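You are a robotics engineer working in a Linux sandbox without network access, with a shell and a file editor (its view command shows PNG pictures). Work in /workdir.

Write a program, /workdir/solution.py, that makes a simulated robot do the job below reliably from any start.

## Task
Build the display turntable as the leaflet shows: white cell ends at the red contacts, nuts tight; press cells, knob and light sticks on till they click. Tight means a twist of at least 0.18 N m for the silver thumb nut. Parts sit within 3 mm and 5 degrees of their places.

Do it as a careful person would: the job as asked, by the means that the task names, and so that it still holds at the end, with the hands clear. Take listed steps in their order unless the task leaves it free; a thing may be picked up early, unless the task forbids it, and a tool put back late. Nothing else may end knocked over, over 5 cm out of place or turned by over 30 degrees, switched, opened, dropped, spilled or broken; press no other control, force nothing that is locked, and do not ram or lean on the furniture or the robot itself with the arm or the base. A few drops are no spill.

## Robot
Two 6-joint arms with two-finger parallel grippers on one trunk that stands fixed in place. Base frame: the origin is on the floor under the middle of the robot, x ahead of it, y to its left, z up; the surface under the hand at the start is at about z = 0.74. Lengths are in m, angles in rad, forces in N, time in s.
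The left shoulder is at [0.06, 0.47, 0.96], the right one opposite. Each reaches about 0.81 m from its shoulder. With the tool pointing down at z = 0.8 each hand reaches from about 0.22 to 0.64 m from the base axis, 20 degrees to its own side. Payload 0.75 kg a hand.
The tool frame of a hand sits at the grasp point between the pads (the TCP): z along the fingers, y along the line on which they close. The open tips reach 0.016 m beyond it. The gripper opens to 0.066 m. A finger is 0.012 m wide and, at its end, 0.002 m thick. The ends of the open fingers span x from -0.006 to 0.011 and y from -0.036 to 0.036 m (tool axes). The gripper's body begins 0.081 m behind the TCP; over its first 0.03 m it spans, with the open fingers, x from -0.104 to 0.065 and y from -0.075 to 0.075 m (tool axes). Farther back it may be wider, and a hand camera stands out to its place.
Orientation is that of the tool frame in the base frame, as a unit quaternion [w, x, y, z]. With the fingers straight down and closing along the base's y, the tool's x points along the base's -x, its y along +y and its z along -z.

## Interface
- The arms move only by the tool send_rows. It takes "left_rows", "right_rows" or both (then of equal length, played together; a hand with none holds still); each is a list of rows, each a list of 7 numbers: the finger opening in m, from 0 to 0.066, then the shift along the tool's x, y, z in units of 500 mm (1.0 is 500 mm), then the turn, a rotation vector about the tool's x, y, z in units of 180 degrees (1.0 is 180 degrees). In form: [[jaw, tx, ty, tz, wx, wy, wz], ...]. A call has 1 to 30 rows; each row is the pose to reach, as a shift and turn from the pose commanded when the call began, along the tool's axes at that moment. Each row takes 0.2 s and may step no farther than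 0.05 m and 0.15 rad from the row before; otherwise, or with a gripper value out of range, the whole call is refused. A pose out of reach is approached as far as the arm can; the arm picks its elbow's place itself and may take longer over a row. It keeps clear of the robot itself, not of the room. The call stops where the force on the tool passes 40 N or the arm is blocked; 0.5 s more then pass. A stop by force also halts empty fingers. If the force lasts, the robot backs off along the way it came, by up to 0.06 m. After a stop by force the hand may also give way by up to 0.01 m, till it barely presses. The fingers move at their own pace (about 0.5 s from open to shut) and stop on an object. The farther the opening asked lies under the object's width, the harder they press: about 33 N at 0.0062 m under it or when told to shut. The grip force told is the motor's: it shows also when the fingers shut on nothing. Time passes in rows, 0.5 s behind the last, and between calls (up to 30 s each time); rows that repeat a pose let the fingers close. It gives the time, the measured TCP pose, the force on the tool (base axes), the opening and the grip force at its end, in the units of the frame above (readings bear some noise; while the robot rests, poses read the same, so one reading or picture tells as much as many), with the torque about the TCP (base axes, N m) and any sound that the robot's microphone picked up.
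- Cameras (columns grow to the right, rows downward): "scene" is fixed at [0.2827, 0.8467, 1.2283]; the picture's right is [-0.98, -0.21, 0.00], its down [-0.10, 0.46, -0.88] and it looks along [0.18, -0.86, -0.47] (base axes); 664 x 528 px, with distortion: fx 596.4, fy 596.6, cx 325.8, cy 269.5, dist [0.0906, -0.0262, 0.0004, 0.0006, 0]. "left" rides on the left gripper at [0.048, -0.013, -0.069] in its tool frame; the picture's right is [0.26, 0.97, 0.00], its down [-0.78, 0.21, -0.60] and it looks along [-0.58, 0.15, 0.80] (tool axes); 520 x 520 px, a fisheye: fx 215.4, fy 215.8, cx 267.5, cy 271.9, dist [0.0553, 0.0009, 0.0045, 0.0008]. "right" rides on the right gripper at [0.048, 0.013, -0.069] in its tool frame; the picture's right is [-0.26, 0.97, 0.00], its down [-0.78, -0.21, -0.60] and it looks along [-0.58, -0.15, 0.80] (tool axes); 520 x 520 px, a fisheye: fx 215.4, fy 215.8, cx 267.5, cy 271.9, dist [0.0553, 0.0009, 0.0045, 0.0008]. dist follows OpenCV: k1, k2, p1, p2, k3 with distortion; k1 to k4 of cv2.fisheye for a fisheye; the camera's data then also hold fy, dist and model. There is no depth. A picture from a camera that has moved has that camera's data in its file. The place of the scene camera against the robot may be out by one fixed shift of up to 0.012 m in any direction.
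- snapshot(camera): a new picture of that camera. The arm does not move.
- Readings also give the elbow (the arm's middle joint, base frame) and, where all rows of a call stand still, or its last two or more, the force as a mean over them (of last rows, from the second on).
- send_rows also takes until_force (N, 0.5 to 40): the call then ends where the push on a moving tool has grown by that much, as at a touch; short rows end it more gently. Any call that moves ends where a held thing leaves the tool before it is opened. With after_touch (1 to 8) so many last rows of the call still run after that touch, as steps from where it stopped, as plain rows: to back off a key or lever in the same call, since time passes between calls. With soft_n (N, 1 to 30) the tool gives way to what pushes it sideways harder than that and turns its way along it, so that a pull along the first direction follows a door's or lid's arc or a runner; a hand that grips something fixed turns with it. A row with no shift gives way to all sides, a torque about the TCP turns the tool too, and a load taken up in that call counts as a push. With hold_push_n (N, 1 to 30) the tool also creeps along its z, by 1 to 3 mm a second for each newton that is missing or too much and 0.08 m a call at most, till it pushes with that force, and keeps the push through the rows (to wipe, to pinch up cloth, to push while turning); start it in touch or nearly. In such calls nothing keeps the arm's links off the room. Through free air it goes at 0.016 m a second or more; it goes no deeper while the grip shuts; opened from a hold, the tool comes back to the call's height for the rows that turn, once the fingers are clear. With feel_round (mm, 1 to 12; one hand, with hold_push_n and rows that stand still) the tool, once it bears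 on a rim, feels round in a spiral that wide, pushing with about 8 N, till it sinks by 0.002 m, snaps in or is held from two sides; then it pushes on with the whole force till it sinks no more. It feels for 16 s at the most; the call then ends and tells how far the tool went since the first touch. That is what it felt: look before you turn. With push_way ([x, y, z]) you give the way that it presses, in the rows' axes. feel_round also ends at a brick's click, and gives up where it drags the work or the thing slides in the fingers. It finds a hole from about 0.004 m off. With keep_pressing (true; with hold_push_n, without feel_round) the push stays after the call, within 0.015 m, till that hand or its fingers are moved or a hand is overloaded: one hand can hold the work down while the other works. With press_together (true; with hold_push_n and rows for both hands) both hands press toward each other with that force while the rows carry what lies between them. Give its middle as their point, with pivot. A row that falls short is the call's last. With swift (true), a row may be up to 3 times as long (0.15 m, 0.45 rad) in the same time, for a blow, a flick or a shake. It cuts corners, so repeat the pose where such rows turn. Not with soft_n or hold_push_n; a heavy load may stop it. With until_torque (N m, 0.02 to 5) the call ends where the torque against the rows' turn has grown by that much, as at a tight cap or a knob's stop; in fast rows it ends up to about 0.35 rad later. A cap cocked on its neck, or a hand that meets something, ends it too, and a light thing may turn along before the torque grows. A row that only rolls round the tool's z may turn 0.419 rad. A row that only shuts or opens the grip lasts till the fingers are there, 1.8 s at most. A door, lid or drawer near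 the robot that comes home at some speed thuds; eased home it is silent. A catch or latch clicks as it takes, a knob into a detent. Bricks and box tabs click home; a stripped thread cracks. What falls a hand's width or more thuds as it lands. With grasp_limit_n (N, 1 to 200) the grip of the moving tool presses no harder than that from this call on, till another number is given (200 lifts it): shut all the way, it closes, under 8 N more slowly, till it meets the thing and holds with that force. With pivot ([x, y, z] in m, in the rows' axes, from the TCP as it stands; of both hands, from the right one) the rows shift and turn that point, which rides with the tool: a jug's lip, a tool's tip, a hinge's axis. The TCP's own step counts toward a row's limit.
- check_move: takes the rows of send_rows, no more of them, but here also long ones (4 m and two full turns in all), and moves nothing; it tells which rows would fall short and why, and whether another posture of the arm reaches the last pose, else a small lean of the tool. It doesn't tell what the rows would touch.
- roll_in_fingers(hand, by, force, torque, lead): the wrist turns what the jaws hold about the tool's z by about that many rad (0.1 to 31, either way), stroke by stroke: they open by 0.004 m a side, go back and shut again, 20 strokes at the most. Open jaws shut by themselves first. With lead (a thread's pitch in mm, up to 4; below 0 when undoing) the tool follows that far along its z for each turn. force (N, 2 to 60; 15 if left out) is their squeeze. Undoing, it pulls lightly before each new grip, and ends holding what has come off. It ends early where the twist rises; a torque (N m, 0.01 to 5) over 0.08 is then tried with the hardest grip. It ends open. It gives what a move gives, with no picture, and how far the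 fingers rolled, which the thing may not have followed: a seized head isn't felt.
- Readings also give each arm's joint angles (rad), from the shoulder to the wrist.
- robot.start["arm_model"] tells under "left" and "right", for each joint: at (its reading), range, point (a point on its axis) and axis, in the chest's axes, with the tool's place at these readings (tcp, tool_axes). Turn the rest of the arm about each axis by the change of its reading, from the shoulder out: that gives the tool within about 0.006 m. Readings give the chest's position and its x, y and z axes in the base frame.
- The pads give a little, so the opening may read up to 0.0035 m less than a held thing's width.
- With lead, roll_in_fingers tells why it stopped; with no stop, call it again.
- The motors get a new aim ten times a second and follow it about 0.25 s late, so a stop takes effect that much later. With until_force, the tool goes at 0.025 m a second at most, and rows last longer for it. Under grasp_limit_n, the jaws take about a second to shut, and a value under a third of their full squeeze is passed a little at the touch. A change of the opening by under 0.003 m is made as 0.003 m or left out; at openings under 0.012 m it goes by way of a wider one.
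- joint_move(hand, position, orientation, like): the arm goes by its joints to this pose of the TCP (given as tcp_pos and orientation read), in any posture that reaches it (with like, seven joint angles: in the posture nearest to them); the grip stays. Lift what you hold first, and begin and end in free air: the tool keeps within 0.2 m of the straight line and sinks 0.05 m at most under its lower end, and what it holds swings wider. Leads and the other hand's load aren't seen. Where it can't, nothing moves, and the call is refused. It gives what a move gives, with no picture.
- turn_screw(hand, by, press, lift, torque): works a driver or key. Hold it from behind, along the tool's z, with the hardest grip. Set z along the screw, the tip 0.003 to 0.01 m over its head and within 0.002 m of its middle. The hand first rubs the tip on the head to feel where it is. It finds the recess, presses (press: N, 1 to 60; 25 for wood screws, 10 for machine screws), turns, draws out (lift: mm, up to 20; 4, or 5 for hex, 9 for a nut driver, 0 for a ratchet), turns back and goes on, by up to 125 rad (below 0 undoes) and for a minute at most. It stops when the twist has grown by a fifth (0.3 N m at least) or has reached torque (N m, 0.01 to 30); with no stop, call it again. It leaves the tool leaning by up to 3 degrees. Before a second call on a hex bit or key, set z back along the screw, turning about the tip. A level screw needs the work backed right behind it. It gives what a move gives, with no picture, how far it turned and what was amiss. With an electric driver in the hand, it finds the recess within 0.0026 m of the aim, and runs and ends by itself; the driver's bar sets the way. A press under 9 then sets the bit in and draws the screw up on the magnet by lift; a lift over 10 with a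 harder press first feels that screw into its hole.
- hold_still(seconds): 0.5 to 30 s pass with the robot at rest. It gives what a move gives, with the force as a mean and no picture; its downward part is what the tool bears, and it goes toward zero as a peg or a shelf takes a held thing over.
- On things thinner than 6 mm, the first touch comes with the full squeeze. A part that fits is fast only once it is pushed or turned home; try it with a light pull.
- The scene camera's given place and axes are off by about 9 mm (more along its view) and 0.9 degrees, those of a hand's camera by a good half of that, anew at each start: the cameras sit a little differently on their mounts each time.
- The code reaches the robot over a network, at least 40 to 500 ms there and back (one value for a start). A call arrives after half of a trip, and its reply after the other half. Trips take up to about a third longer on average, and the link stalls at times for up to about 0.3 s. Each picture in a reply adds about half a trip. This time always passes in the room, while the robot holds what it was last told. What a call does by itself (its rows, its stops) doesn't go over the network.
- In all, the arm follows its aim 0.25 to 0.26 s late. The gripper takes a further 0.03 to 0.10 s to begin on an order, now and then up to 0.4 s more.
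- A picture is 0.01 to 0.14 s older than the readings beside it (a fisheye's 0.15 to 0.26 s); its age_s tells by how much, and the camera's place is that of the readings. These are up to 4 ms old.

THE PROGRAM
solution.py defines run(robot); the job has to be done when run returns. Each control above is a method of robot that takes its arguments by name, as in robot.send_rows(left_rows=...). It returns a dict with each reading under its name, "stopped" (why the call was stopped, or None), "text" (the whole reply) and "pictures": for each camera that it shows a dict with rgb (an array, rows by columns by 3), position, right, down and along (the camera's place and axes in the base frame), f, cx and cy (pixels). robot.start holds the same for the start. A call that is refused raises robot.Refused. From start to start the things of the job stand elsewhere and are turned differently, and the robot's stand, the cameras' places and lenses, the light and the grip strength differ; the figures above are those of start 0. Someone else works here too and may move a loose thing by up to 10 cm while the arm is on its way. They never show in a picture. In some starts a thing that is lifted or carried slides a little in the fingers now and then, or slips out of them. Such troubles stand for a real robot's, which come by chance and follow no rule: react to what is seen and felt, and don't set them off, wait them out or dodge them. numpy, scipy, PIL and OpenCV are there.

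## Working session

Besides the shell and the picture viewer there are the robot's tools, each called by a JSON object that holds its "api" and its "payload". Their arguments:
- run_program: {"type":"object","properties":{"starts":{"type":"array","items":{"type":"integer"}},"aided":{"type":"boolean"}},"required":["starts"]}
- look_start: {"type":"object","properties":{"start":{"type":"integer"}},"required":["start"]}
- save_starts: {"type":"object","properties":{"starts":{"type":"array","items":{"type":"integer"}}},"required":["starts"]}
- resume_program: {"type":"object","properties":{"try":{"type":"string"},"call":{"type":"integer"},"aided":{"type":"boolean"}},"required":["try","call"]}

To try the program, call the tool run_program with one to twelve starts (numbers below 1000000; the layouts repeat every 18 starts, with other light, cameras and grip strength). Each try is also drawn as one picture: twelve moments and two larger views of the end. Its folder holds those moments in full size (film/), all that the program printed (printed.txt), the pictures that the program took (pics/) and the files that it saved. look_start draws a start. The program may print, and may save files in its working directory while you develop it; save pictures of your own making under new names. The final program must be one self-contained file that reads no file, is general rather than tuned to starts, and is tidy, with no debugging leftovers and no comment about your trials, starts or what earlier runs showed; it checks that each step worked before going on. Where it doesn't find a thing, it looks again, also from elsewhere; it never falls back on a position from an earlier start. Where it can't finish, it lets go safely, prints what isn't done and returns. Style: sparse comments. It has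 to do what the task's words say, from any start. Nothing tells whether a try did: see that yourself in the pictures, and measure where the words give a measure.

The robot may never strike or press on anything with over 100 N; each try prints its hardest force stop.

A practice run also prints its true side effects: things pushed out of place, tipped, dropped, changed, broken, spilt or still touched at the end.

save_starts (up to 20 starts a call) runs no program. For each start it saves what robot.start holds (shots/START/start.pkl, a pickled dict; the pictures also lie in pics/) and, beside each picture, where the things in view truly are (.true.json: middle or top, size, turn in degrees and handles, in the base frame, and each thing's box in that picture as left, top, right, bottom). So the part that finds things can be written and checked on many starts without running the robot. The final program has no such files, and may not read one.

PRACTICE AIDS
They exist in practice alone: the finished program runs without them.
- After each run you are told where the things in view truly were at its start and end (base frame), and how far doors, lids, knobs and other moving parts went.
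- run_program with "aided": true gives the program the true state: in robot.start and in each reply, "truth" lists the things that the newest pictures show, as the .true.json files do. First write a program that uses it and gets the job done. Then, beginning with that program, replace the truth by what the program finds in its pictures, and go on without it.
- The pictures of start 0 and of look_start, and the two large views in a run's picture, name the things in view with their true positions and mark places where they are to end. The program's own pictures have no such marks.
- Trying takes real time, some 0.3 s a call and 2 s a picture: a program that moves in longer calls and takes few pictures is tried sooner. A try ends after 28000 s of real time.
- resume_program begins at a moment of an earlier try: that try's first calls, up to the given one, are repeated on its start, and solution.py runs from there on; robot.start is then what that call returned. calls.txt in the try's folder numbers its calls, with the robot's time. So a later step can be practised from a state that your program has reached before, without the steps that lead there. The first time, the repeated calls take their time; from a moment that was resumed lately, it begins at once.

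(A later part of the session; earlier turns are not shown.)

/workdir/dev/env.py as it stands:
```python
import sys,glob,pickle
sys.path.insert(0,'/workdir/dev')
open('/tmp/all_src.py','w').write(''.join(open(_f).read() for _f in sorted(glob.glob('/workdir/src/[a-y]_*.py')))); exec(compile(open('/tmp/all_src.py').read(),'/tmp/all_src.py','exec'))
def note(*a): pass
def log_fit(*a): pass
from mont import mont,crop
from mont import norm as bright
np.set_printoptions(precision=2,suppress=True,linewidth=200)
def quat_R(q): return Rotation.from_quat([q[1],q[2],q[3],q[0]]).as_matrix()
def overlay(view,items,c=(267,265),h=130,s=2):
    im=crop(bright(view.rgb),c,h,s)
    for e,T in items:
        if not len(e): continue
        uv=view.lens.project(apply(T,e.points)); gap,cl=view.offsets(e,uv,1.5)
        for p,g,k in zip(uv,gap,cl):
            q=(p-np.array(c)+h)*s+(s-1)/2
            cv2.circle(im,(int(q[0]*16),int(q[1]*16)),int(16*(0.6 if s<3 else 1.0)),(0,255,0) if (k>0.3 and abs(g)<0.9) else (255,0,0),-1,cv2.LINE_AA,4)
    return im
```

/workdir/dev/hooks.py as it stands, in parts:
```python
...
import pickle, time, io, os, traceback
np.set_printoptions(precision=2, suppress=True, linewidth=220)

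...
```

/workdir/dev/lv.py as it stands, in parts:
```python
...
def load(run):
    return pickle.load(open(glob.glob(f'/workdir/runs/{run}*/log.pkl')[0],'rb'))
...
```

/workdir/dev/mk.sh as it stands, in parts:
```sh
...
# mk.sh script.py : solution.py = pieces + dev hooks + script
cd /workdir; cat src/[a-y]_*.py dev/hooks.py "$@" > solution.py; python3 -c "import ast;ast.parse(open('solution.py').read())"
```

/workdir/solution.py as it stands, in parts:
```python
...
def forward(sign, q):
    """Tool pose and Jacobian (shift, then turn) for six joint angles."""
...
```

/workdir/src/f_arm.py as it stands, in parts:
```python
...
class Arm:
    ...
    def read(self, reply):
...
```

{"api": "run_program", "payload": {"starts": [1,2], "aided": true}}

```text
start 1: the program ran to its end; ended at 1946 s after 1193 calls; force stops 0; side effects: none; picture: runs/041_start1/film.png
truly, at the start (base frame, m): turntable base middle [0.556, 0.069, 0.77], turned -103.0 degrees; gear motor middle [0.485, -0.2, 0.757], turned 0.0 degrees; green gear middle [0.56, -0.122, 0.754], turned -90.0 degrees; blue gear middle [0.485, -0.122, 0.754], turned -90.0 degrees; orange gear middle [0.643, -0.122, 0.768], turned -90.0 degrees; plywood deck middle [0.555, 0.365, 0.763], turned -90.0 degrees; red wheel middle [0.39, 0.455, 0.751], turned -90.0 degrees; red wheel middle [0.39, 0.395, 0.751], turned -90.0 degrees; red wheel middle [0.39, 0.335, 0.751], turned -90.0 degrees; red wheel middle [0.39, 0.275, 0.751], turned -90.0 degrees; round platter middle [0.669, -0.299, 0.766], turned 172.0 degrees; green backdrop middle [0.673, 0.365, 0.794], turned -90.0 degrees; round cell middle [0.404, -0.155, 0.757], turned -90.0 degrees; round cell middle [0.404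, -0.255, 0.757], turned -90.0 degrees; silver thumb nut middle [0.435, 0.455, 0.752], turned -90.0 degrees; silver thumb nut middle [0.435, 0.395, 0.752], turned -90.0 degrees
truly, at the end (base frame, m): turntable base middle [0.403, 0.079, 0.77], turned -123.0 degrees; gear motor middle [0.364, 0.025, 0.759], turned -33.0 degrees; orange gear middle [0.404, 0.079, 0.788], turned -62.0 degrees; plywood deck middle [0.403, 0.079, 0.794], turned -123.0 degrees; red wheel middle [0.39, 0.455, 0.751], turned -90.0 degrees; red wheel middle [0.39, 0.395, 0.751], turned -90.0 degrees; red wheel middle [0.39, 0.335, 0.751], turned -90.0 degrees; red wheel middle [0.39, 0.275, 0.751], turned -90.0 degrees; round platter middle [0.669, -0.299, 0.766], turned 172.0 degrees; green backdrop middle [0.673, 0.365, 0.794], turned -90.0 degrees; round cell middle [0.421, 0.148, 0.763], turned -124.0 degrees; round cell middle [0.458, 0.124, 0.763], turned -122.0 degrees; silver thumb nut middle [0.414, 0.016, 0.799], turned -117.0 degrees; silver thumb nut middle [0.509, 0.118, 0.799], turned -127.0 degrees; silver thumb nut middle [0.395, 0.191, 0.799], turned -145.0 degrees; silver thumb nut middle [0.297, 0.04, 0.799], turned -156.0 degrees
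 1 44 [0.4 -0.6 -0.3] lean 0.00265
1053@1719   gripped [-0.1 -0.2 -1.7] 23.2
1057@1724   in hand 0.727 33 [0.2 -0.2 -0.6] [-0.2 -1.0 0.0]
1057@1724   base 0.868 501 [-0.1 -0.3 0.9]
1058@1727   sunk [1.1 -1.9 -0.7] [-6.9 8.6 1.3]
1062@1731 no hold thumb nut [410.9 24.2 791.1]
1065@1735 detect nut
1065@1735 detect nut
1068@1741 detect nut
1071@1746 detect nut
1071@1746 detect nut 1.18@413,22
1071@1746 no hold thumb nut [413.2 22.0 790.0]
1074@1750 detect nut
1074@1750 detect nut
1077@1756 detect nut
1080@1761 detect nut
1080@1761 detect nut 1.18@412,22
1080@1761 no hold thumb nut [412.5 22.1 790.0]
1083@1765 detect nut
1083@1765 detect nut
1086@1771 detect nut
1089@1776 detect nut
1089@1776 detect nut 1.17@413,22
1089@1776 no hold thumb nut [413.3 21.9 790.0]
1092@1780 detect nut
1092@1780 detect nut
1095@1786 detect nut
1098@1791 detect nut
1098@1791 detect nut 1.17@413,22
1098@1791 no hold thumb nut [412.6 22.1 790.0]
1101@1795 detect nut
1101@1795 detect nut
1104@1801 detect nut
1107@1806 detect nut
1107@1806 detect nut 1.18@413,22
1107@1806 no hold thumb nut [412.9 21.8 790.0]
1107@1806 TROUBLE the thumb nut cannot be picked up
1117@1818 detect nut
1117@1818 detect nut
1120@1823 detect nut
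1123@1828 detect nut
1123@1828 detect nut 1.18@413,22
1126@1833 pick thumb nut 1 45 [0.1 -0.5 -0.3] lean 0.00336
1131@1841   gripped [0.8 -1.1 1.9] 23.2
1135@1846   in hand 0.72 33 [-0.7 0.0 -0.8] [0.0 -1.1 -0.0]
1135@1846   base 0.843 499 [-0.2 -0.5 0.6]
1136@1848   sunk [0.4 0.4 -0.7] [-6.2 7.5 1.5]
1140@1853 no hold thumb nut [411.2 24.1 791.0]
1143@1856 detect nut
1143@1856 detect nut
1146@1862 detect nut
1149@1867 detect nut
1149@1867 detect nut 1.15@412,24
1149@1867 no hold thumb nut [412.1 23.9 790.0]
1152@1871 detect nut
1152@1871 detect nut
1155@1877 detect nut
1158@1882 detect nut
1158@1882 detect nut 1.15@412,24
1158@1882 no hold thumb nut [412.0 23.9 790.0]
1161@1886 detect nut
1161@1886 detect nut
1164@1892 detect nut
1167@1898 detect nut
1167@1898 detect nut 1.13@412,24
1167@1898 no hold thumb nut [412.1 24.4 790.0]
1170@1901 detect nut
1170@1901 detect nut
1173@1907 detect nut
1176@1912 detect nut
1176@1912 detect nut 1.16@412,24
1176@1912 no hold thumb nut [412.1 24.0 790.0]
1179@1916 detect nut
1179@1916 detect nut
1182@1922 detect nut
1185@1927 detect nut
1185@1927 detect nut 1.15@412,24
1185@1927 no hold thumb nut [412.2 23.5 790.0]
1185@1927 TROUBLE the thumb nut cannot be picked up
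GAVE UP the thumb nut cannot be picked up
built 10 backdrop [0, 0]

start 2: the program ran to its end; ended at 1721 s after 1119 calls; force stops 0; side effects: none; picture: runs/041_start2/film.png
truly, at the start (base frame, m): turntable base middle [0.426, 0.034, 0.77], turned 14.0 degrees; gear motor middle [0.397, -0.247, 0.757], turned -2.0 degrees; green gear middle [0.474, -0.172, 0.754], turned -92.0 degrees; blue gear middle [0.399, -0.17, 0.754], turned -92.0 degrees; orange gear middle [0.557, -0.175, 0.768], turned -92.0 degrees; plywood deck middle [0.457, 0.315, 0.763], turned -92.0 degrees; red wheel middle [0.295, 0.41, 0.751], turned -92.0 degrees; red wheel middle [0.293, 0.35, 0.751], turned -92.0 degrees; red wheel middle [0.291, 0.29, 0.751], turned -92.0 degrees; red wheel middle [0.289, 0.23, 0.751], turned -92.0 degrees; round platter middle [0.591, -0.35, 0.765], turned 13.0 degrees; green backdrop middle [0.575, 0.312, 0.794], turned -92.0 degrees; round cell middle [0.317, -0.2, 0.757], turned -92.0 degrees; round cell middle [0.314, -0.3, 0.757], turned -92.0 degrees; silver thumb nut middle [0.34, 0.409, 0.752], turned -92.0 degrees; silver thumb nut middle [0.338, 0.349, 0.752], turned -92.0 degrees
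truly, at the end (base frame, m): turntable base middle [0.354, 0.064, 0.77], turned -91.0 degrees; gear motor middle [0.349, -0.004, 0.759], turned -1.0 degrees; orange gear middle [0.354, 0.064, 0.788], turned -50.0 degrees; plywood deck middle [0.354, 0.063, 0.794], turned -91.0 degrees; red wheel middle [0.295, 0.41, 0.751], turned -92.0 degrees; red wheel middle [0.293, 0.35, 0.751], turned -92.0 degrees; red wheel middle [0.291, 0.29, 0.751], turned -92.0 degrees; red wheel middle [0.289, 0.23, 0.751], turned -92.0 degrees; round platter middle [0.591, -0.35, 0.765], turned 13.0 degrees; green backdrop middle [0.575, 0.312, 0.794], turned -92.0 degrees; silver thumb nut middle [0.423, 0.153, 0.799], turned -119.0 degrees; silver thumb nut middle [0.285, -0.026, 0.799], turned -153.0 degrees; silver thumb nut middle [0.287, 0.154, 0.799], turned -132.0 degrees; silver thumb nut middle [0.413, -0.094, 0.748], turned -11.0 degrees; speed knob middle [0.394, -0.327, 0.752], turned -92.0 degrees; light stick middle [0.573, 0.412, 0.775], turned -92.0 degrees
1496 detect nut 0.47@407,-93
962@1496 no hold thumb nut [407.4 -93.2 740.0]
965@1500 detect nut
965@1500 detect nut
968@1504 detect nut
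971@1509 detect nut 0.54@408,-94
971@1509 no hold thumb nut [407.6 -94.3 740.0]
974@1513 detect nut
974@1513 detect nut
977@1516 detect nut
980@1521 detect nut
980@1521 detect nut
983@1526 detect nut
983@1526 detect nut
986@1530 detect nut
989@1535 detect nut 0.57@406,-86
989@1535 no hold thumb nut [406.0 -86.4 740.0]
989@1535 TROUBLE the thumb nut cannot be picked up
999@1546 detect nut
999@1546 detect nut
1002@1550 detect nut
1005@1555 detect nut 0.56@408,-94
1005@1555 no hold thumb nut [407.9 -94.3 740.0]
1008@1558 detect nut
1008@1558 detect nut
1011@1562 detect nut
1014@1567 detect nut 0.58@408,-94
1014@1567 no hold thumb nut [407.7 -94.3 740.0]
1017@1571 detect nut
1017@1571 detect nut
1020@1575 detect nut
1023@1580 detect nut 0.72@404,-88
1023@1580 no hold thumb nut [404.0 -87.7 739.9]
1026@1584 detect nut
1026@1584 detect nut
1029@1588 detect nut
1032@1593 detect nut 0.58@408,-95
1032@1593 no hold thumb nut [408.0 -94.5 740.0]
1035@1597 detect nut
1035@1597 detect nut
1038@1601 detect nut
1041@1606 detect nut 0.56@407,-94
1041@1606 no hold thumb nut [407.4 -94.5 740.0]
1044@1610 detect nut
1044@1610 detect nut
1047@1614 detect nut
1050@1618 detect nut
1050@1618 detect nut 0.70@404,-88
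1050@1618 no hold thumb nut [403.9 -87.9 740.0]
1050@1618 TROUBLE the thumb nut cannot be picked up
1060@1630 detect nut
1060@1630 detect nut
1063@1634 detect nut
1066@1639 detect nut 0.52@407,-94
1066@1639 no hold thumb nut [407.3 -93.8 740.0]
1069@1643 detect nut
1069@1643 detect nut
1072@1647 detect nut
1075@1652 detect nut
1075@1652 detect nut 0.66@404,-88
1075@1652 no hold thumb nut [404.4 -88.0 740.0]
1078@1656 detect nut
1078@1656 detect nut
1081@1660 detect nut
1084@1665 detect nut 0.54@408,-95
1084@1665 no hold thumb nut [407.6 -94.7 740.0]
1087@1669 detect nut
1087@1669 detect nut
1090@1673 detect nut
1093@1678 detect nut
1093@1678 detect nut 0.66@403,-88
1093@1678 no hold thumb nut [403.4 -88.0 740.0]
1096@1682 detect nut
1096@1682 detect nut
1099@1686 detect nut
1102@1691 detect nut
1102@1691 detect nut 0.73@404,-87
1102@1691 no hold thumb nut [403.5 -87.4 740.0]
1105@1695 detect nut
1105@1695 detect nut
1108@1699 detect nut
1111@1704 detect nut 0.53@408,-94
1111@1704 no hold thumb nut [407.6 -93.9 740.0]
1111@1704 TROUBLE the thumb nut cannot be picked up
GAVE UP the thumb nut cannot be picked up
built 10 backdrop [0, 0]
```

```bash
cd /workdir && python3 - <<'E'
s=open('dev/hooks.py').read()
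s=s.replace("np.set_printoptions(","""NOTES = open('notes.txt', 'w', buffering=1)
say = print


def print(*a):
    say(*a, file=NOTES)
    if any(w in str(a) for w in ('TROUBLE', 'GAVE', 'Traceback', 'built')): say(*[str(x)[-400:] for x in a])


np.set_printoptions(""",1)
open('dev/hooks.py','w').write(s)
E
grep -v "detect nut$\|    rub\|  base\|in hand\|gripped\|  down\|  sunk" runs/041_start1/printed.txt | cut -c1-150 | awk '!/no hold|detect nut 1/ || c++<3' | head -110
```

```text
43@99 calibrated 12 0.451 [0.554 0.0783] -102
46@106 detect deck 0.98@549,376
46@106 detect backdrop 0.82@669,378
46@106 detect left tray 0.76@521,373
49@112 detect nut 1.42@429,345 1.41@429,404 1.37@430,285 1.35@428,464
49@112 detect wheel 1.27@385,344 1.27@383,464 1.22@384,404 1.21@386,284 0.24@705,251
49@112 detect stick 1.33@660,477 1.30@662,278
53@123 detect platter 1.21@671,-290
53@123 detect orange 1.35@645,-111
53@123 detect right tray 0.79@526,-201
56@128 detect motor 1.38@485,-193 0.41@525,-185
56@128 detect blue 1.32@484,-115
56@128 detect green 1.29@559,-115
56@128 detect cell 0.92@404,-249 0.63@403,-150
56@128 detect knob 1.45@486,-273 0.53@510,6
59@142 lane (-0.0682 0.24) 0.308 0.352 0.358
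== 59 t=142 explored
59@142 stance [0.403 0.0612] -96.1 0.0221 7.99
67@160 handle left [0.0 -0.2 -0.5] 5.6 16.1
82@180 after haul [0.1 -3.9 0.4] -4.55
86@189 pick motor 0.837 156 [-0.4 0.8 -1.4] lean 5.99
95@203   peck [-0.6 0.1 9.4] [1.1 -1.0 6.2] 4.3
== 96 t=204 entered
102@211   check 0.79 121 [0.4 -0.9 -0.7] [0.4 -0.3 0.2]
== 102 t=211 done 0
102@211 stance [0.403 0.0553] 88.3 0.21 23.4
108@225 handle left [-0.9 -0.3 -0.7] 13.6 24
112@230 handle right [0.4 -0.4 1.1] 13.6 23.8
128@252 after haul [3.1 0.9 0.1] 1.43
135@265 handle left [0.5 -0.6 -0.6] 13.6 24.1
139@270 handle right [-0.2 -0.1 1.0] 13.3 24
156@293 after haul [-1.5 -1.8 0.2] 0.043
160@303 pick cell 0.856 98 [0.5 2.2 -2.7] lean 2
169@322   peck [-0.8 0.4 20.4] [-1.7 0.7 11.8] 1
== 169 t=322 entered
174@331   wiggle [-0.8 -0.3 0.9]
   #175 send_rows: heard: snap
175@332   push [-0.8 -0.3 -0.3] [2.1 2.8 11.8]
181@338   check 0.867 88 [-0.7 -0.4 -1.0] [-0.6 -0.2 0.0]
== 181 t=338 done 1
181@338 stance [0.403 0.0556] 88.1 0.21 0.177
185@349 pick cell 0.901 99 [0.8 3.8 -2.8] lean 2
198@372   peck [-3.0 0.9 18.1] [0.7 0.4 13.9] 1.8
== 198 t=372 entered
203@379   push [-0.1 0.1 0.1] [-4.4 -4.5 12.1]
204@380   push [-0.0 0.2 0.1] [-6.8 -7.7 17.7]
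   #213 send_rows: heard: snap
213@391   bear 12 [0.4 -0.3 -5.4] [-2.2 -3.4 13.3]
218@396   check 0.914 89 [-0.7 -0.5 -1.8] [0.8 1.3 0.0]
== 218 t=396 done 2
218@396 stance [0.403 0.0807] -119 3.02 13.6
225@413 handle left [0.1 0.4 -0.8] 13.6 24.1
230@419 handle right [0.1 -0.9 -2.3] 13.6 23.8
248@443 after haul [5.8 -1.6 0.8] -3.81
253@455 handle left [-0.1 1.1 -1.0] 13.6 23.9
259@463 handle right [0.1 1.0 0.1] 13.6 24
273@481 after haul [1.8 2.8 -0.2] -2.79
277@489 pick orange gear 0.567 126 [-3.0 -1.0 2.6] lean 36
286@504   peck [-0.9 -0.5 20.0] [0.2 -1.0 18.1] 6.2
== 287 t=506 entered
297@517   check 0.668 146 [-0.0 -1.1 0.0] [-0.2 -0.6 -0.0]
== 297 t=517 done 3
300@522 pick blue gear 0.75 77 [-0.6 1.6 -0.4] lean 16
310@537   peck [0.5 -1.2 21.5] [1.1 -2.0 17.2] 6.9
== 314 t=542 entered
321@550   check 0.735 92 [0.3 -0.5 -0.5] [-0.4 -0.9 0.0]
== 321 t=550 done 4
324@556 pick green gear 0.655 100 [-0.4 1.8 -0.3] lean 12
336@573   peck [0.6 0.5 22.8] [1.0 -0.3 16.0] 3.2
== 337 t=574 entered
344@582   check 0.579 96 [-0.4 -0.3 0.3] [-0.1 -0.3 0.0]
== 344 t=582 done 5
351@597 pick deck 0.916 621 [-1.4 -0.3 -1.4] lean 0.165
362@615   peck [-1.8 -0.1 25.4] [0.6 1.3 22.5] -0.5
== 363 t=616 entered
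371@626   check 0.779 580 [-0.1 0.9 1.7] [0.2 -0.3 0.1]
== 371 t=626 done 6
374@632 pick thumb nut 0.844 45 [-3.2 -0.9 -0.1] lean 0.00507
382@644   peck [-2.6 1.1 13.0] [-1.4 0.6 8.7] 7.2
== 383 t=645 entered
439@750   tight -0.0519 0.1 [7.0 19.0 25.0 25.0 29.0 44.0]
445@756   check 0.726 45 [-0.4 0.6 1.3] [0.2 -0.6 -0.0]
== 445 t=756 done 7
448@762 pick thumb nut 0.911 45 [-3.4 -1.2 -0.5] lean 0.00604
458@778   peck [-3.8 0.1 12.4] [-0.3 1.2 9.8] 1.1
472@794   peck [-3.5 1.0 13.2] [-3.2 1.3 8.7] 1.9
485@809   peck [-3.1 1.9 14.1] [-1.6 1.1 8.8] 5.5
499@823   peck [-5.3 -2.3 10.3] [0.0 -1.7 7.7] 4.6
== 500 t=824 entered
560@934   tight -0.0493 0.08 [12.0 11.0 14.0 25.0 34.0 42.0]
566@940   check 0.936 43 [-0.2 -0.9 -0.8] [0.2 0.1 -0.0]
== 566 t=940 done 8
569@945 pick thumb nut 0.799 45 [-1.9 -1.3 -0.4] lean 0.00788
579@961   peck [-2.5 0.4 13.6] [-0.9 -0.6 8.5] 2.3
== 580 t=963 entered
634@1065   tight -0.051 0.09 [12.0 10.0 21.0 32.0 32.0 50.0]
640@1072   check 0.7 44 [-0.6 -0.7 -0.5] [-0.1 0.4 0.0]
== 640 t=1072 done 9
643@1079 pick thumb nut 0.889 45 [-3.3 -0.7 0.3] lean 0.00818
655@1100 no hold thumb nut [411.3 24.2 790.9]
664@1115 detect nut 1.15@412,24
673@1130 detect nut 0.56@257,161
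700@1176 TROUBLE the thumb nut cannot be picked up
719@1204 pick thumb nut 0.978 45 [0.4 -0.5 -0.3] lean 0.00381
778@1298 TROUBLE the thumb nut cannot be picked up
797@1325 pick thumb nut 1 45 [-0.3 -0.5 -0.3] lean 0.00397
848@1404 detect nut 0.60@257,157 0.44@274,71
857@1418 TROUBLE the thumb nut cannot be picked up
876@1446 pick thumb nut 1 42 [-0.1 -0.8 -0.3] lean 0.00629
934@1537 TROUBLE the thumb nut cannot be picked up
```

```bash
cd /workdir && grep -v "detect nut$\|    rub\|  base\|in hand\|gripped\|  down\|  sunk\|== .*entered" runs/041_start2/printed.txt | cut -c1-170 | awk '!/no hold|detect nut 0/ || c++<4' | head -90; sed -n '/^640@/,/^655@/p' runs/041_start1/printed.txt; sed -n '/^169@/,/^218@/p' runs/041_start1/printed.txt
```

```text
42@92 calibrated 12 1.11 [0.42 0.0331] 13.3
45@98 detect deck 1.09@453,315
45@98 detect backdrop 1.05@572,311
45@98 detect left tray 0.74@426,319
48@104 detect nut 1.34@332,289 1.34@336,408 1.32@334,349 1.26@330,229
48@104 detect wheel 1.34@289,350 1.34@286,231 1.34@288,290 1.31@291,410 0.28@611,425
48@104 detect stick 1.34@568,411 1.26@561,212
52@113 detect platter 1.30@586,-351
52@113 detect orange 1.37@556,-173
52@113 detect right tray 0.88@429,-257
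55@118 detect motor 1.30@392,-247
55@118 detect blue 1.07@395,-169
55@118 detect green 1.34@470,-172
55@118 detect cell 1.15@309,-298 0.50@312,-199
55@118 detect knob 1.23@389,-327
58@131 lane (-0.119 0.182) 0.208 0.255 0.258
== 58 t=131 explored
58@131 stance [0.365 -0.0152] -1.72 0.197 6.68
66@147 handle left [-1.0 0.4 -3.1] 5.7 4.09
78@162 after haul [-14.6 -6.4 -0.0] 0.0844
82@171 pick motor 0.821 200 [-1.2 -1.5 -0.3] lean 12
92@188   peck [-1.7 -0.1 7.8] [-0.7 0.4 6.7] 4.4
100@196   check 0.767 148 [-0.0 0.5 0.2] [0.3 -0.5 -0.1]
== 100 t=196 done 0
100@196 stance [0.365 0.00372] 13.4 0 0
103@203 pick cell 0.846 99 [-1.1 -2.0 -2.2] lean 2
112@219   peck [-1.1 0.3 19.1] [-1.7 -0.5 13.9] 0.9
117@225   push [-0.3 -0.3 0.4] [2.4 5.5 11.9]
118@226   push [-0.3 -0.3 0.3] [1.9 3.9 17.5]
   #126 send_rows: heard: snap
126@236   bear 12 [0.7 -2.5 -4.4] [1.2 2.5 13.8]
131@241   check 0.915 94 [-0.5 0.7 -2.3] [-0.4 0.2 0.0]
== 131 t=241 done 1
131@241 stance [0.365 0.00373] 13.4 0 0
134@248 pick cell 0.828 99 [-0.4 -1.6 -2.6] lean 2
145@264   peck [-0.2 0.3 21.8] [-1.3 0.4 13.4] 1.6
150@270   push [-0.5 -0.1 0.4] [1.4 1.7 11.2]
151@271   push [-0.3 -0.1 0.4] [-0.4 -0.9 15.9]
   #160 send_rows: heard: snap
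160@282   bear 12 [-1.1 -2.1 -4.2] [-0.1 0.7 12.1]
165@287   check 0.925 91 [-0.5 0.9 -2.4] [0.4 0.4 0.0]
== 165 t=287 done 2
165@287 stance [0.365 0.0475] -101 0.817 2.36
171@299 handle left [-0.3 0.0 -1.1] 13.7 24
176@305 handle right [-0.1 -0.4 -0.1] 13.5 24
   #178 send_rows: right hand out of reach, approached as far as the arm can: row 3 (row 3: the arm would meet the robot's body; short by 0.005 m and 0.017 rad)
187@318 after haul [-1.9 -4.3 -0.9] -0.236
193@331 handle left [0.6 -0.5 -1.0] 13.7 24
198@337 handle right [-0.3 0.9 0.5] 13.7 23.5
216@360 after haul [3.3 1.8 -0.4] 1.19
220@369 pick orange gear 0.424 99 [-3.5 -2.1 2.0] lean 8.01
223@373 detect orange 1.10@552,-174
226@377 pick orange gear 0.572 109 [-0.3 -1.4 0.1] lean 7.98
238@395   peck [-6.1 -1.1 18.3] [-3.0 -1.2 17.9] 4.6
249@407   check 0.692 124 [0.1 -0.1 0.2] [-0.2 -0.3 -0.0]
== 249 t=407 done 3
252@413 pick blue gear 0.718 76 [-1.2 -1.2 -0.4] lean 12
264@430   peck [0.4 0.2 20.1] [-1.3 0.3 15.4] 2.6
273@440   check 0.722 90 [0.0 0.2 -0.7] [-0.1 -1.1 -0.0]
== 273 t=440 done 4
276@446 pick green gear 0.826 78 [-1.3 -0.9 -0.4] lean 4
288@463   peck [-3.6 0.0 17.7] [-0.1 -0.6 13.7] 2
297@473   check 0.654 91 [-0.7 -0.3 -0.4] [0.1 0.2 0.0]
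== 297 t=473 done 5
304@488 pick deck 0.931 613 [-0.8 -0.1 -0.0] lean 0.455
312@500   peck [0.1 -0.5 28.6] [-1.1 0.1 19.7] 0.1
317@509   wiggle [0.5 0.4 13.4]
322@518   wiggle [0.5 -0.3 12.8]
327@527   wiggle [-4.2 2.8 1.9]
334@534   check 0.844 581 [-0.0 -0.5 1.5] [0.3 -0.1 -0.4]
== 334 t=534 done 6
337@540 pick thumb nut 0.822 45 [-1.7 -0.5 -0.1] lean 0.00431
349@555   peck [-2.7 0.2 12.7] [-1.7 -0.2 6.1] 7.2
363@569   peck [-2.4 -0.4 13.2] [-2.3 0.2 6.7] 2.1
419@670   tight 0.00942 0.05 [7.0 5.0 9.0 17.0 23.0 33.0]
425@676   check 0.675 45 [-0.6 0.3 -1.0] [-0.2 -0.1 0.0]
== 425 t=676 done 7
428@681 pick thumb nut 0.773 45 [-2.6 -0.2 0.1] lean 0.00586
438@696   peck [-2.2 -0.0 12.1] [-1.9 0.0 8.1] 5.3
451@709   peck [-2.4 0.2 14.2] [-3.5 0.2 6.5] 3
465@723   peck [-4.0 2.0 15.7] [-3.3 1.4 8.0] 7.7
478@736   peck [-3.2 -0.3 12.3] [-2.6 -0.2 7.0] 3.4
492@750   peck [-0.6 -0.5 14.7] [-2.5 -0.3 6.1] 3.6
506@764   peck [-6.8 -0.4 6.0] [-6.8 -0.3 5.7] 7.9
560@863   tight -0.0129 0.09 [5.0 10.0 6.0 14.0 26.0 38.0]
566@868   check 0.851 45 [-0.7 1.3 -0.5] [-0.1 -0.5 0.0]
== 566 t=868 done 8
569@874 pick thumb nut 0.778 45 [-1.6 -0.5 -0.7] lean 0.00167
578@889   peck [-2.8 -0.1 12.9] [-3.0 -0.2 8.2] 6.5
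644@1000   tight -0.0208 0.06 [3.0 15.0 15.0 21.0 26.0 37.0]
640@1072   check 0.7 44 [-0.6 -0.7 -0.5] [-0.1 0.4 0.0]
== 640 t=1072 done 9
643@1079 pick thumb nut 0.889 45 [-3.3 -0.7 0.3] lean 0.00818
645@1082   gripped [0.3 1.7 -0.4] 24.8
649@1091   in hand 0.698 30 [-0.8 -0.2 1.0] [-0.2 2.3 0.1]
649@1091   base 0.847 493 [0.1 0.1 -0.7]
651@1095   sunk [-0.7 -0.3 0.8] [3.3 -4.3 9.8]
655@1100 no hold thumb nut [411.3 24.2 790.9]
169@322   peck [-0.8 0.4 20.4] [-1.7 0.7 11.8] 1
== 169 t=322 entered
170@323   down [-0.4 -0.0 6.7] [-3.1 -5.2 9.2]
173@327   sunk [-0.3 -0.2 6.1] [1.2 2.3 10.8]
174@331   wiggle [-0.8 -0.3 0.9]
174@331   sunk [-0.8 -0.3 0.9] [2.6 3.8 6.6]
   #175 send_rows: heard: snap
175@332   push [-0.8 -0.3 -0.3] [2.1 2.8 11.8]
181@338   check 0.867 88 [-0.7 -0.4 -1.0] [-0.6 -0.2 0.0]
== 181 t=338 done 1
181@338 stance [0.403 0.0556] 88.1 0.21 0.177
185@349 pick cell 0.901 99 [0.8 3.8 -2.8] lean 2
190@356   gripped [1.7 0.9 -0.6] 49
195@368   in hand 0.642 65 [-1.8 0.3 -0.6] [0.2 -0.6 -0.4]
195@368   base 0.646 493 [-0.1 -0.2 0.5]
198@372   peck [-3.0 0.9 18.1] [0.7 0.4 13.9] 1.8
== 198 t=372 entered
199@374   down [0.4 0.2 5.0] [-10.2 -12.5 11.0]
202@378   sunk [-0.2 -0.1 0.5] [0.6 1.4 8.4]
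203@379   push [-0.1 0.1 0.1] [-4.4 -4.5 12.1]
204@380   push [-0.0 0.2 0.1] [-6.8 -7.7 17.7]
   #213 send_rows: heard: snap
213@391   bear 12 [0.4 -0.3 -5.4] [-2.2 -3.4 13.3]
218@396   check 0.914 89 [-0.7 -0.5 -1.8] [0.8 1.3 0.0]
```

```bash
cd /workdir && sed -n '/^650@/,/^770@/p' runs/041_start2/printed.txt | grep -v "detect nut$" | cut -c1-150| head -50; echo; sed -n '/^304@/,/^334@/p' runs/041_start2/printed.txt;  sed -n '/^337@/,/^364@/p;/^428@/,/^507@/p' runs/041_start2/printed.txt | cut -d' ' -f2- | tr -s ' ' | sed 's/rub //' | tr '\n' ' ' | sed 's/in hand/\nin hand/g'; echo; sed -n '/^448@/,/^501@/p' runs/041_start1/printed.txt | cut -d' ' -f2- | tr -s ' ' | sed 's/rub //' | tr '\n' ' ' | sed 's/in hand/\nin hand/g'
```

```text
650@1006   check 0.79 45 [0.4 0.1 -0.6] [0.4 0.2 0.0]
== 650 t=1006 done 9
653@1011 pick thumb nut 0.933 45 [-0.9 -1.3 -1.2] lean 0.0124
656@1016   gripped [-1.3 -0.0 -0.7] 24.9
660@1022   in hand 0.798 35 [-2.2 0.2 -0.4] [0.1 1.6 -0.1]
660@1022   base 0.833 452 [-0.5 0.0 0.1]
661@1024   sunk [1.4 -1.1 0.3] [1.6 -2.3 3.1]
669@1038 pick thumb nut 0.985 45 [1.5 -2.1 -1.1] lean 0.227
674@1046   gripped [-2.0 -3.9 -2.1] 23.8
678@1052   in hand 0.706 39 [-0.6 -0.0 0.5] [-0.1 2.9 0.0]
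678@1052   base 0.845 220 [-0.1 0.9 -0.5]
681@1056   peck [-2.8 0.4 12.8] [-1.5 -1.6 8.6] 0.5
682@1057     rub [-2.1 -2.1 6.5]
== 682 t=1057 entered
689@1070 TROUBLE the nut has left the fingers
701@1095   gripped [-0.9 -2.8 -4.4] 0
705@1100 TROUBLE the thumb nut has left its seat
722@1127 detect nut 0.65@404,-88
722@1127 no hold thumb nut [403.5 -87.7 740.0]
731@1142 detect nut 0.52@408,-94
731@1142 no hold thumb nut [407.6 -94.3 740.0]
740@1157 detect nut 0.51@408,-94
740@1157 no hold thumb nut [407.7 -94.1 740.0]
749@1172 detect nut 0.67@404,-88
749@1172 no hold thumb nut [404.3 -88.4 739.9]
767@1202 detect nut 0.50@406,-87
767@1202 no hold thumb nut [406.4 -86.6 740.0]

304@488 pick deck 0.931 613 [-0.8 -0.1 -0.0] lean 0.455
306@492   gripped [1.2 0.1 -1.0] 28.3
310@498   in hand 0.787 411 [0.1 0.2 -0.3] [-0.0 -0.2 0.8]
310@498   base 0.787 411 [0.0 0.0 0.0]
312@500   peck [0.1 -0.5 28.6] [-1.1 0.1 19.7] 0.1
== 312 t=500 entered
313@502   down [1.9 -0.7 13.9] [-3.1 2.3 15.6]
316@505   sunk [1.8 -0.7 14.0] [1.1 -0.4 10.8]
317@509   wiggle [0.5 0.4 13.4]
318@510   down [1.0 -0.1 13.1] [-4.0 5.6 21.0]
321@514   sunk [1.1 -0.7 12.9] [0.0 0.6 11.2]
322@518   wiggle [0.5 -0.3 12.8]
323@519   down [0.6 -0.4 12.6] [-4.5 5.7 19.2]
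326@522   sunk [0.4 -0.3 12.7] [-1.8 3.5 9.8]
327@527   wiggle [-4.2 2.8 1.9]
328@528   sunk [-4.7 3.3 -0.5] [0.4 -0.8 5.8]
334@534   check 0.844 581 [-0.0 -0.5 1.5] [0.3 -0.1 -0.4]
pick thumb nut 0.822 45 [-1.7 -0.5 -0.1] lean 0.00431  gripped [2.7 -2.2 0.2] 23.4  
in hand 0.586 32 [1.0 0.2 0.1] [0.1 1.5 0.0]  base 0.822 227 [0.0 -0.5 1.2]  peck [-2.7 0.2 12.7] [-1.7 -0.2 6.1] 7.2  [-1.7 -0.2 6.1]  [-1.6 -0.1 6.0]  [-1.6 -0.1 6.0]  [-1.6 -0.1 6.0]  [-1.6 -0.1 6.0]  [-1.6 -0.1 6.0]  [-1.6 -0.1 6.0]  [-1.6 -0.0 6.0]  
in hand 0.653 32 [-0.2 0.1 0.1] [0.0 1.3 0.0]  base 0.824 219 [-1.8 1.2 0.4]  peck [-2.4 -0.4 13.2] [-2.3 0.2 6.7] 2.1  [-1.9 0.3 5.7] pick thumb nut 0.773 45 [-2.6 -0.2 0.1] lean 0.00586  gripped [0.3 -0.3 -0.6] 23.2  
in hand 0.688 32 [-0.5 0.1 1.2] [-0.1 5.1 -0.0]  base 0.823 296 [-0.1 0.6 0.1]  peck [-2.2 -0.0 12.1] [-1.9 0.0 8.1] 5.3  [-2.5 -0.1 6.4]  [-2.4 -0.0 6.3]  [-2.3 0.0 6.3]  [-2.3 0.0 6.3]  [-2.3 0.1 6.3]  [-2.3 0.1 6.3]  [-2.3 0.0 6.3]  [-2.3 0.0 6.3]  
in hand 0.774 31 [0.2 -0.0 0.3] [0.1 1.4 -0.0]  base 0.764 328 [-3.8 3.9 -0.1]  peck [-2.4 0.2 14.2] [-3.5 0.2 6.5] 3  [-3.4 0.3 6.4]  [-3.4 0.2 6.4]  [-3.4 0.3 6.4]  [-3.3 0.3 6.4]  [-3.3 0.3 6.4]  [-3.3 0.3 6.4]  [-3.3 0.3 6.4]  [-3.4 0.3 6.4]  
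in hand 0.739 31 [-0.1 -0.0 -0.0] [-0.1 0.6 0.0]  base 0.906 206 [-5.4 5.6 0.9]  peck [-4.0 2.0 15.7] [-3.3 1.4 8.0] 7.7  [-3.1 1.4 8.0]  [-1.9 1.2 8.1]  [-1.0 1.0 8.2]  [-0.1 0.8 8.0]  [1.2 1.0 8.2]  [1.5 0.9 8.1]  [3.4 0.8 8.1]  [3.1 0.8 7.9]  
in hand 0.867 30 [0.1 0.0 0.1] [-0.1 0.7 0.0]  base 0.857 350 [-1.5 1.0 -1.2]  peck [-3.2 -0.3 12.3] [-2.6 -0.2 7.0] 3.4  [-2.7 -0.1 7.0]  [-2.5 -0.1 6.9]  [-2.5 -0.0 6.9]  [-2.5 -0.0 6.9]  [-2.4 -0.1 6.9]  [-2.4 -0.1 6.9]  [-2.4 -0.1 6.9]  [-2.4 -0.1 6.9]  
in hand 0.798 30 [0.3 -0.0 0.2] [0.1 1.4 -0.0]  base 0.911 207 [-4.6 4.6 1.0]  peck [-0.6 -0.5 14.7] [-2.5 -0.3 6.1] 3.6  [-2.5 -0.3 6.1]  [-2.5 -0.2 6.0]  [-2.5 -0.1 6.0]  [-2.5 -0.1 6.0]  [-2.5 -0.1 6.0]  [-2.5 -0.1 6.0]  [-2.5 -0.1 6.0]  [-2.5 -0.1 6.0]  
in hand 0.805 31 [0.2 0.0 0.3] [-0.1 0.7 0.0]  base 0.905 216 [-4.7 4.0 0.1]  peck [-6.8 -0.4 6.0] [-6.8 -0.3 5.7] 7.9  [-6.8 -0.4 5.7] 
pick thumb nut 0.911 45 [-3.4 -1.2 -0.5] lean 0.00604  gripped [-0.3 0.5 -0.3] 22.9  
in hand 0.766 32 [-1.1 -0.2 0.3] [-0.0 1.5 0.1]  base 0.892 452 [0.7 0.6 -0.9]  peck [-3.8 0.1 12.4] [-0.3 1.2 9.8] 1.1  [0.7 1.1 8.9]  [0.6 0.9 8.9]  [0.8 0.9 8.9]  [1.8 1.0 9.4]  [0.5 1.0 9.2]  [-0.1 1.0 9.1]  [-0.8 0.9 9.4]  [-4.2 0.3 9.0]  
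in hand 0.738 33 [0.1 0.1 0.3] [-0.1 1.2 -0.0]  base 0.884 397 [-0.1 0.2 0.3]  peck [-3.5 1.0 13.2] [-3.2 1.3 8.7] 1.9  [-2.7 1.4 8.4]  [-2.5 1.2 8.4]  [-2.3 1.3 8.4]  [-2.0 1.1 8.3]  [-1.5 1.1 8.2]  [-1.0 1.0 8.3]  [-0.6 0.9 8.3]  [-0.3 0.8 8.2]  
in hand 0.788 33 [-0.0 -0.0 -0.0] [0.1 0.2 0.0]  base 0.864 397 [-0.1 -0.0 -0.1]  peck [-3.1 1.9 14.1] [-1.6 1.1 8.8] 5.5  [-1.5 1.1 8.6]  [-1.4 1.1 8.6]  [-1.3 1.2 8.7]  [-0.8 1.1 8.3]  [-0.3 1.1 8.3]  [-0.2 1.1 8.4]  [0.0 1.0 8.3]  [0.1 1.1 8.3]  
in hand 0.818 33 [0.0 0.0 0.0] [-0.0 0.3 -0.0]  base 0.877 403 [0.2 0.2 0.3]  peck [-5.3 -2.3 10.3] [0.0 -1.7 7.7] 4.6  [-0.3 -1.8 5.9] 500 t=824 entered  tight -0.0493 0.08 [12.0 11.0 14.0 25.0 34.0 42.0]  check 0.936 43 [-0.2 -0.9 -0.8] [0.2 0.1 -0.0] 566 t=940 done 8 pick thumb nut 0.799 45 [-1.9 -1.3 -0.4] lean 0.00788  gripped [-0.0 0.5 0.8] 23.2  
in hand 0.749 32 [0.1 -0.1 0.4] [0.1 2.5 0.0]  base 0.775 402 [-0.3 -1.3 1.5]  peck [-2.5 0.4 13.6] [-0.9 -0.6 8.5] 2.3  [-1.9 -1.3 5.5] 580 t=963 entered  tight -0.051 0.09 [12.0 10.0 21.0 32.0 32.0 50.0]  check 0.7 44 [-0.6 -0.7 -0.5] [-0.1 0.4 0.0] 640 t=1072 done 9 pick thumb nut 0.889 45 [-3.3 -0.7 0.3] lean 0.00818  gripped [0.3 1.7 -0.4] 24.8  
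in hand 0.698 30 [-0.8 -0.2 1.0] [-0.2 2.3 0.1]  base 0.847 493 [0.1 0.1 -0.7]  sunk [-0.7 -0.3 0.8] [3.3 -4.3 9.8] no hold thumb nut [411.3 24.2 790.9] detect nut detect nut detect nut detect nut 1.15@412,24 no hold thumb nut [412.1 23.8 790.0] detect nut detect nut detect nut 0.56@257,161 no hold thumb nut [256.5 161.3 740.0] detect nut detect nut detect nut detect nut 1.16@412,23 no hold thumb nut [412.0 23.0 790.0] detect nut detect nut detect nut detect nut 1.15@412,24 no hold thumb nut [412.1 23.6 790.0] detect nut detect nut detect nut detect nut 1.15@412,23 no hold thumb nut [412.0 23.5 790.0] TROUBLE the thumb nut cannot be picked up detect nut detect nut detect nut detect nut 1.17@412,23 pick thumb nut 0.978 45 [0.4 -0.5 -0.3] lean 0.00381  gripped [0.1 0.1 1.2] 23.2  
in hand 0.684 32 [0.2 0.0 -0.5] [0.0 -0.6 -0.0]  base 0.857 493 [-0.1 -0.2 0.7]  sunk [0.6 -0.7 0.0] [-4.2 4.7 0.9] no hold thumb nut [411.2 24.2 791.0] detect nut detect nut detect nut detect nut detect nut 1.16@412,24 no hold thumb nut [412.3 23.9 790.0] detect nut detect nut detect nut detect nut detect nut 1.16@412,24 no hold thumb nut [412.4 24.0 790.0] detect nut detect nut detect nut detect nut detect nut 1.15@412,24 no hold thumb nut [412.4 23.7 790.0] detect nut detect nut detect nut detect nut detect nut 1.17@412,24 no hold thumb nut [412.4 23.8 790.0] detect nut detect nut detect nut detect nut detect nut 1.16@412,24 no hold thumb nut [412.5 23.6 790.0] TROUBLE the thumb nut cannot be picked up detect nut detect nut detect nut detect nut detect nut 1.18@413,24 pick thumb nut 1 45 [-0.3 -0.5 -0.3] lean 0.00397  gripped [-0.2 -0.6 1.8] 22.9  
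in hand 0.78 33 [-0.0 0.0 -0.6] [0.0 -1.1 -0.0]  base 0.848 511 [0.2 -0.3 1.0]  sunk [2.8 -1.7 -1.1] [-4.8 5.8 4.5] no hold thumb nut [411.1 24.1 791.1] detect nut detect nut detect nut detect nut detect nut 1.23@415,22 no hold thumb nut [415.1 21.6 790.0] detect nut detect nut detect nut detect nut detect nut 1.18@415,22 no hold thumb nut [414.9 22.0 790.0] detect nut detect nut detect nut detect nut detect nut 1.22@415,22 no hold thumb nut [415.0 21.6 790.0] detect nut detect nut detect nut detect nut 0.60@257,157 0.44@274,71 no hold thumb nut [257.0 156.8 740.0] detect nut detect nut detect nut detect nut detect nut 1.16@415,22 no hold thumb nut [415.0 22.0 790.0] TROUBLE the thumb nut cannot be picked up detect nut detect nut detect nut detect nut detect nut 1.23@415,22 pick thumb nut 1 42 [-0.1 -0.8 -0.3] lean 0.00629  gripped [-0.0 1.4 -1.0] 23.2  
in hand 0.633 30 [-0.0 -0.0 -0.9] [0.0 -1.8 0.0]  base 0.853 494 [0.1 -0.4 0.7]  sunk [-1.1 0.3 -0.5] [-6.9 9.5 2.8] no hold thumb nut [411.2 24.0 791.1] detect nut detect nut detect nut detect nut detect nut 1.15@411,23 no hold thumb nut [411.3 23.2 790.0] detect nut detect nut detect nut detect nut detect nut 1.17@411,23 no hold thumb nut [411.3 23.4 790.0] detect nut detect nut detect nut detect nut detect nut 1.15@411,24 no hold thumb nut [411.2 23.6 790.0] detect nut detect nut detect nut detect nut detect nut 1.15@411,24 no hold thumb nut [411.1 23.9 790.0] detect nut detect nut detect nut detect nut detect nut 1.16@411,23 no hold thumb nut [411.3 23.1 790.0] TROUBLE the thumb nut cannot be picked up detect nut detect nut detect nut detect nut detect nut 1.16@411,23 pick thumb nut 1 45 [-0.2 -0.6 -0.4] lean 0.00895  gripped [0.0 -0.1 2.4] 23.2  #959 send_rows: stopped in row 4 (left hand): the held thing left the tool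; the commanded pose is now the measured one TROUBLE stopped in row 4 (left hand): the held thing left the tool; the commanded pose is now the measured one detect nut detect nut 1.12@416,31 pick thumb nut 1 45 [-0.2 -0.1 -0.3] lean 0.0095  gripped [1.7 -0.4 -0.1] 22.9  
in hand 0.761 34 [-1.5 -0.1 -1.2] [-0.1 -1.1 0.0]  base 0.851 492 [-0.1 -0.1 0.6]  down [2.1 -1.7 -1.1] [-4.1 4.5 5.6]  sunk [2.1 -1.7 -1.1] [-4.1 4.5 5.6] no hold thumb nut [411.2 24.4 791.0] detect nut detect nut detect nut detect nut detect nut 1.17@414,23 no hold thumb nut [413.9 23.3 790.0] detect nut detect nut detect nut detect nut detect nut 1.18@414,23 no hold thumb nut [414.0 22.8 790.0] detect nut detect nut detect nut detect nut detect nut 1.18@414,23 no hold thumb nut [413.9 22.8 790.0] detect nut detect nut detect nut detect nut detect nut 1.19@414,23 no hold thumb nut [414.2 22.6 790.0] detect nut detect nut detect nut detect nut detect nut 1.19@414,23 no hold thumb nut [414.2 22.7 790.0] TROUBLE the thumb nut cannot be picked up detect nut detect nut detect nut detect nut detect nut 1.16@414,23 pick thumb nut 1 44 [0.4 -0.6 -0.3] lean 0.00265  gripped [-0.1 -0.2 -1.7] 23.2  
in hand 0.727 33 [0.2 -0.2 -0.6] [-0.2 -1.0 0.0]  base 0.868 501 [-0.1 -0.3 0.9]  sunk [1.1 -1.9 -0.7] [-6.9 8.6 1.3] no hold thumb nut [410.9 24.2 791.1] detect nut detect nut detect nut detect nut detect nut 1.18@413,22 no hold thumb nut [413.2 22.0 790.0] detect nut detect nut detect nut detect nut detect nut 1.18@412,22 no hold thumb nut [412.5 22.1 790.0] detect nut detect nut detect nut detect nut detect nut 1.17@413,22 no hold thumb nut [413.3 21.9 790.0] detect nut detect nut detect nut detect nut detect nut 1.17@413,22 no hold thumb nut [412.6 22.1 790.0] detect nut detect nut detect nut detect nut detect nut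 1.18@413,22 no hold thumb nut [412.9 21.8 790.0] TROUBLE the thumb nut cannot be picked up detect nut detect nut detect nut detect nut detect nut 1.18@413,22 pick thumb nut 1 45 [0.1 -0.5 -0.3] lean 0.00336  gripped [0.8 -1.1 1.9] 23.2  
in hand 0.72 33 [-0.7 0.0 -0.8] [0.0 -1.1 -0.0]  base 0.843 499 [-0.2 -0.5 0.6]  sunk [0.4 0.4 -0.7] [-6.2 7.5 1.5] no hold thumb nut [411.2 24.1 791.0] detect nut detect nut detect nut detect nut detect nut 1.15@412,24 no hold thumb nut [412.1 23.9 790.0] detect nut detect nut detect nut detect nut detect nut 1.15@412,24 no hold thumb nut [412.0 23.9 790.0] detect nut detect nut detect nut detect nut detect nut 1.13@412,24 no hold thumb nut [412.1 24.4 790.0] detect nut detect nut detect nut detect nut detect nut 1.16@412,24 no hold thumb nut [412.1 24.0 790.0] detect nut detect nut detect nut detect nut detect nut 1.15@412,24 no hold thumb nut [412.2 23.5 790.0] TROUBLE the thumb nut cannot be picked up UP the thumb nut cannot be picked up 10 backdrop [0, 0] 
```

```bash
cd /workdir/dev
cat > a_tmp.py <<'E'
from lv import *
M=pickle.load(open('/workdir/runs/041_start1/moves.pkl','rb'))
for m in M:
    if 955<=m['call']<=963: print(m['call'],m['t'],m['side'],len(m['aims']),forward(1,m['q0']+m['offset'])[0][:3,3]*1e3,forward(1,m['q']+m['offset'])[0][:3,3]*1e3,m['w'])
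e=pickle.load(open('/workdir/runs/041_start2/end.pkl','rb'))
print([(t['centre'],t['tilt']) for tr in e.values() for t in tr if 'nut' in t['name']])
E
python3 a_tmp.py; sed -n 955,962p ../runs/041_start1/calls.txt; grep -n "#9[0-9][0-9] \|^95[0-9]@" ../runs/041_start1/printed.txt | cut -c1-140; ls -la --time-style=full-iso ../runs/041_start1/{solution.py,calls.txt} ../runs/041_start2/calls.txt ../runs/041_start1/state_59.pkl ../runs/041_start2/state_58.pkl | cut -c30-
```

```text
955 1568.1 left 2 [410.44  23.49 808.41] [411.14  24.48 807.65] 0.0369
956 1569.3 left 2 [411.14  24.48 807.65] [412.15  21.13 813.73] 0.0369
957 1570.4 left 2 [412.15  21.13 813.73] [412.42  22.27 813.  ] 0.0369
958 1571.8 left 2 [412.42  22.27 813.  ] [411.27  22.75 813.02] 0.0232
960 1575.4 left 2 [411.08  24.76 840.79] [411.86  23.78 840.74] 0.0121
961 1576.8 left 3 [411.86  23.78 840.74] [411.52  25.03 859.53] 0.0121
963 1579.1 left 2 [411.72  24.73 860.2 ] [411.83  24.92 860.21] 0.0657
[([0.423, 0.153, 0.799], 0), ([0.285, -0.026, 0.799], 0), ([0.423, 0.153, 0.799], 0), ([0.285, -0.026, 0.799], 0)]
955 1568.1 s send_rows
956 1569.3 s send_rows
957 1570.4 s send_rows
958 1571.8 s send_rows
959 1574.1 s send_rows
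960 1575.4 s send_rows
961 1576.8 s send_rows
962 1577.7 s joint_move
342:950@1560 detect nut
343:950@1560 detect nut 1.16@411,23
344:953@1564 pick thumb nut 1 45 [-0.2 -0.6 -0.4] lean 0.00895
345:958@1572   gripped [0.0 -0.1 2.4] 23.2
346:   #959 send_rows: stopped in row 4 (left hand): the held thing left the tool; the commanded pose is now the measured one
347:959@1574 TROUBLE stopped in row 4 (left hand): the held thing left the tool; the commanded pose is now the measured one
1 1970-01-01 00:00:00.000000000 +0000 ../runs/041_start1/calls.txt
3 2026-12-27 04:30:29.096315744 +0000 ../runs/041_start1/solution.py
0 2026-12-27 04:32:09.165751066 +0000 ../runs/041_start1/state_59.pkl
4 1970-01-01 00:00:00.000000000 +0000 ../runs/041_start2/calls.txt
7 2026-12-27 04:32:03.483992729 +0000 ../runs/041_start2/state_58.pkl
```

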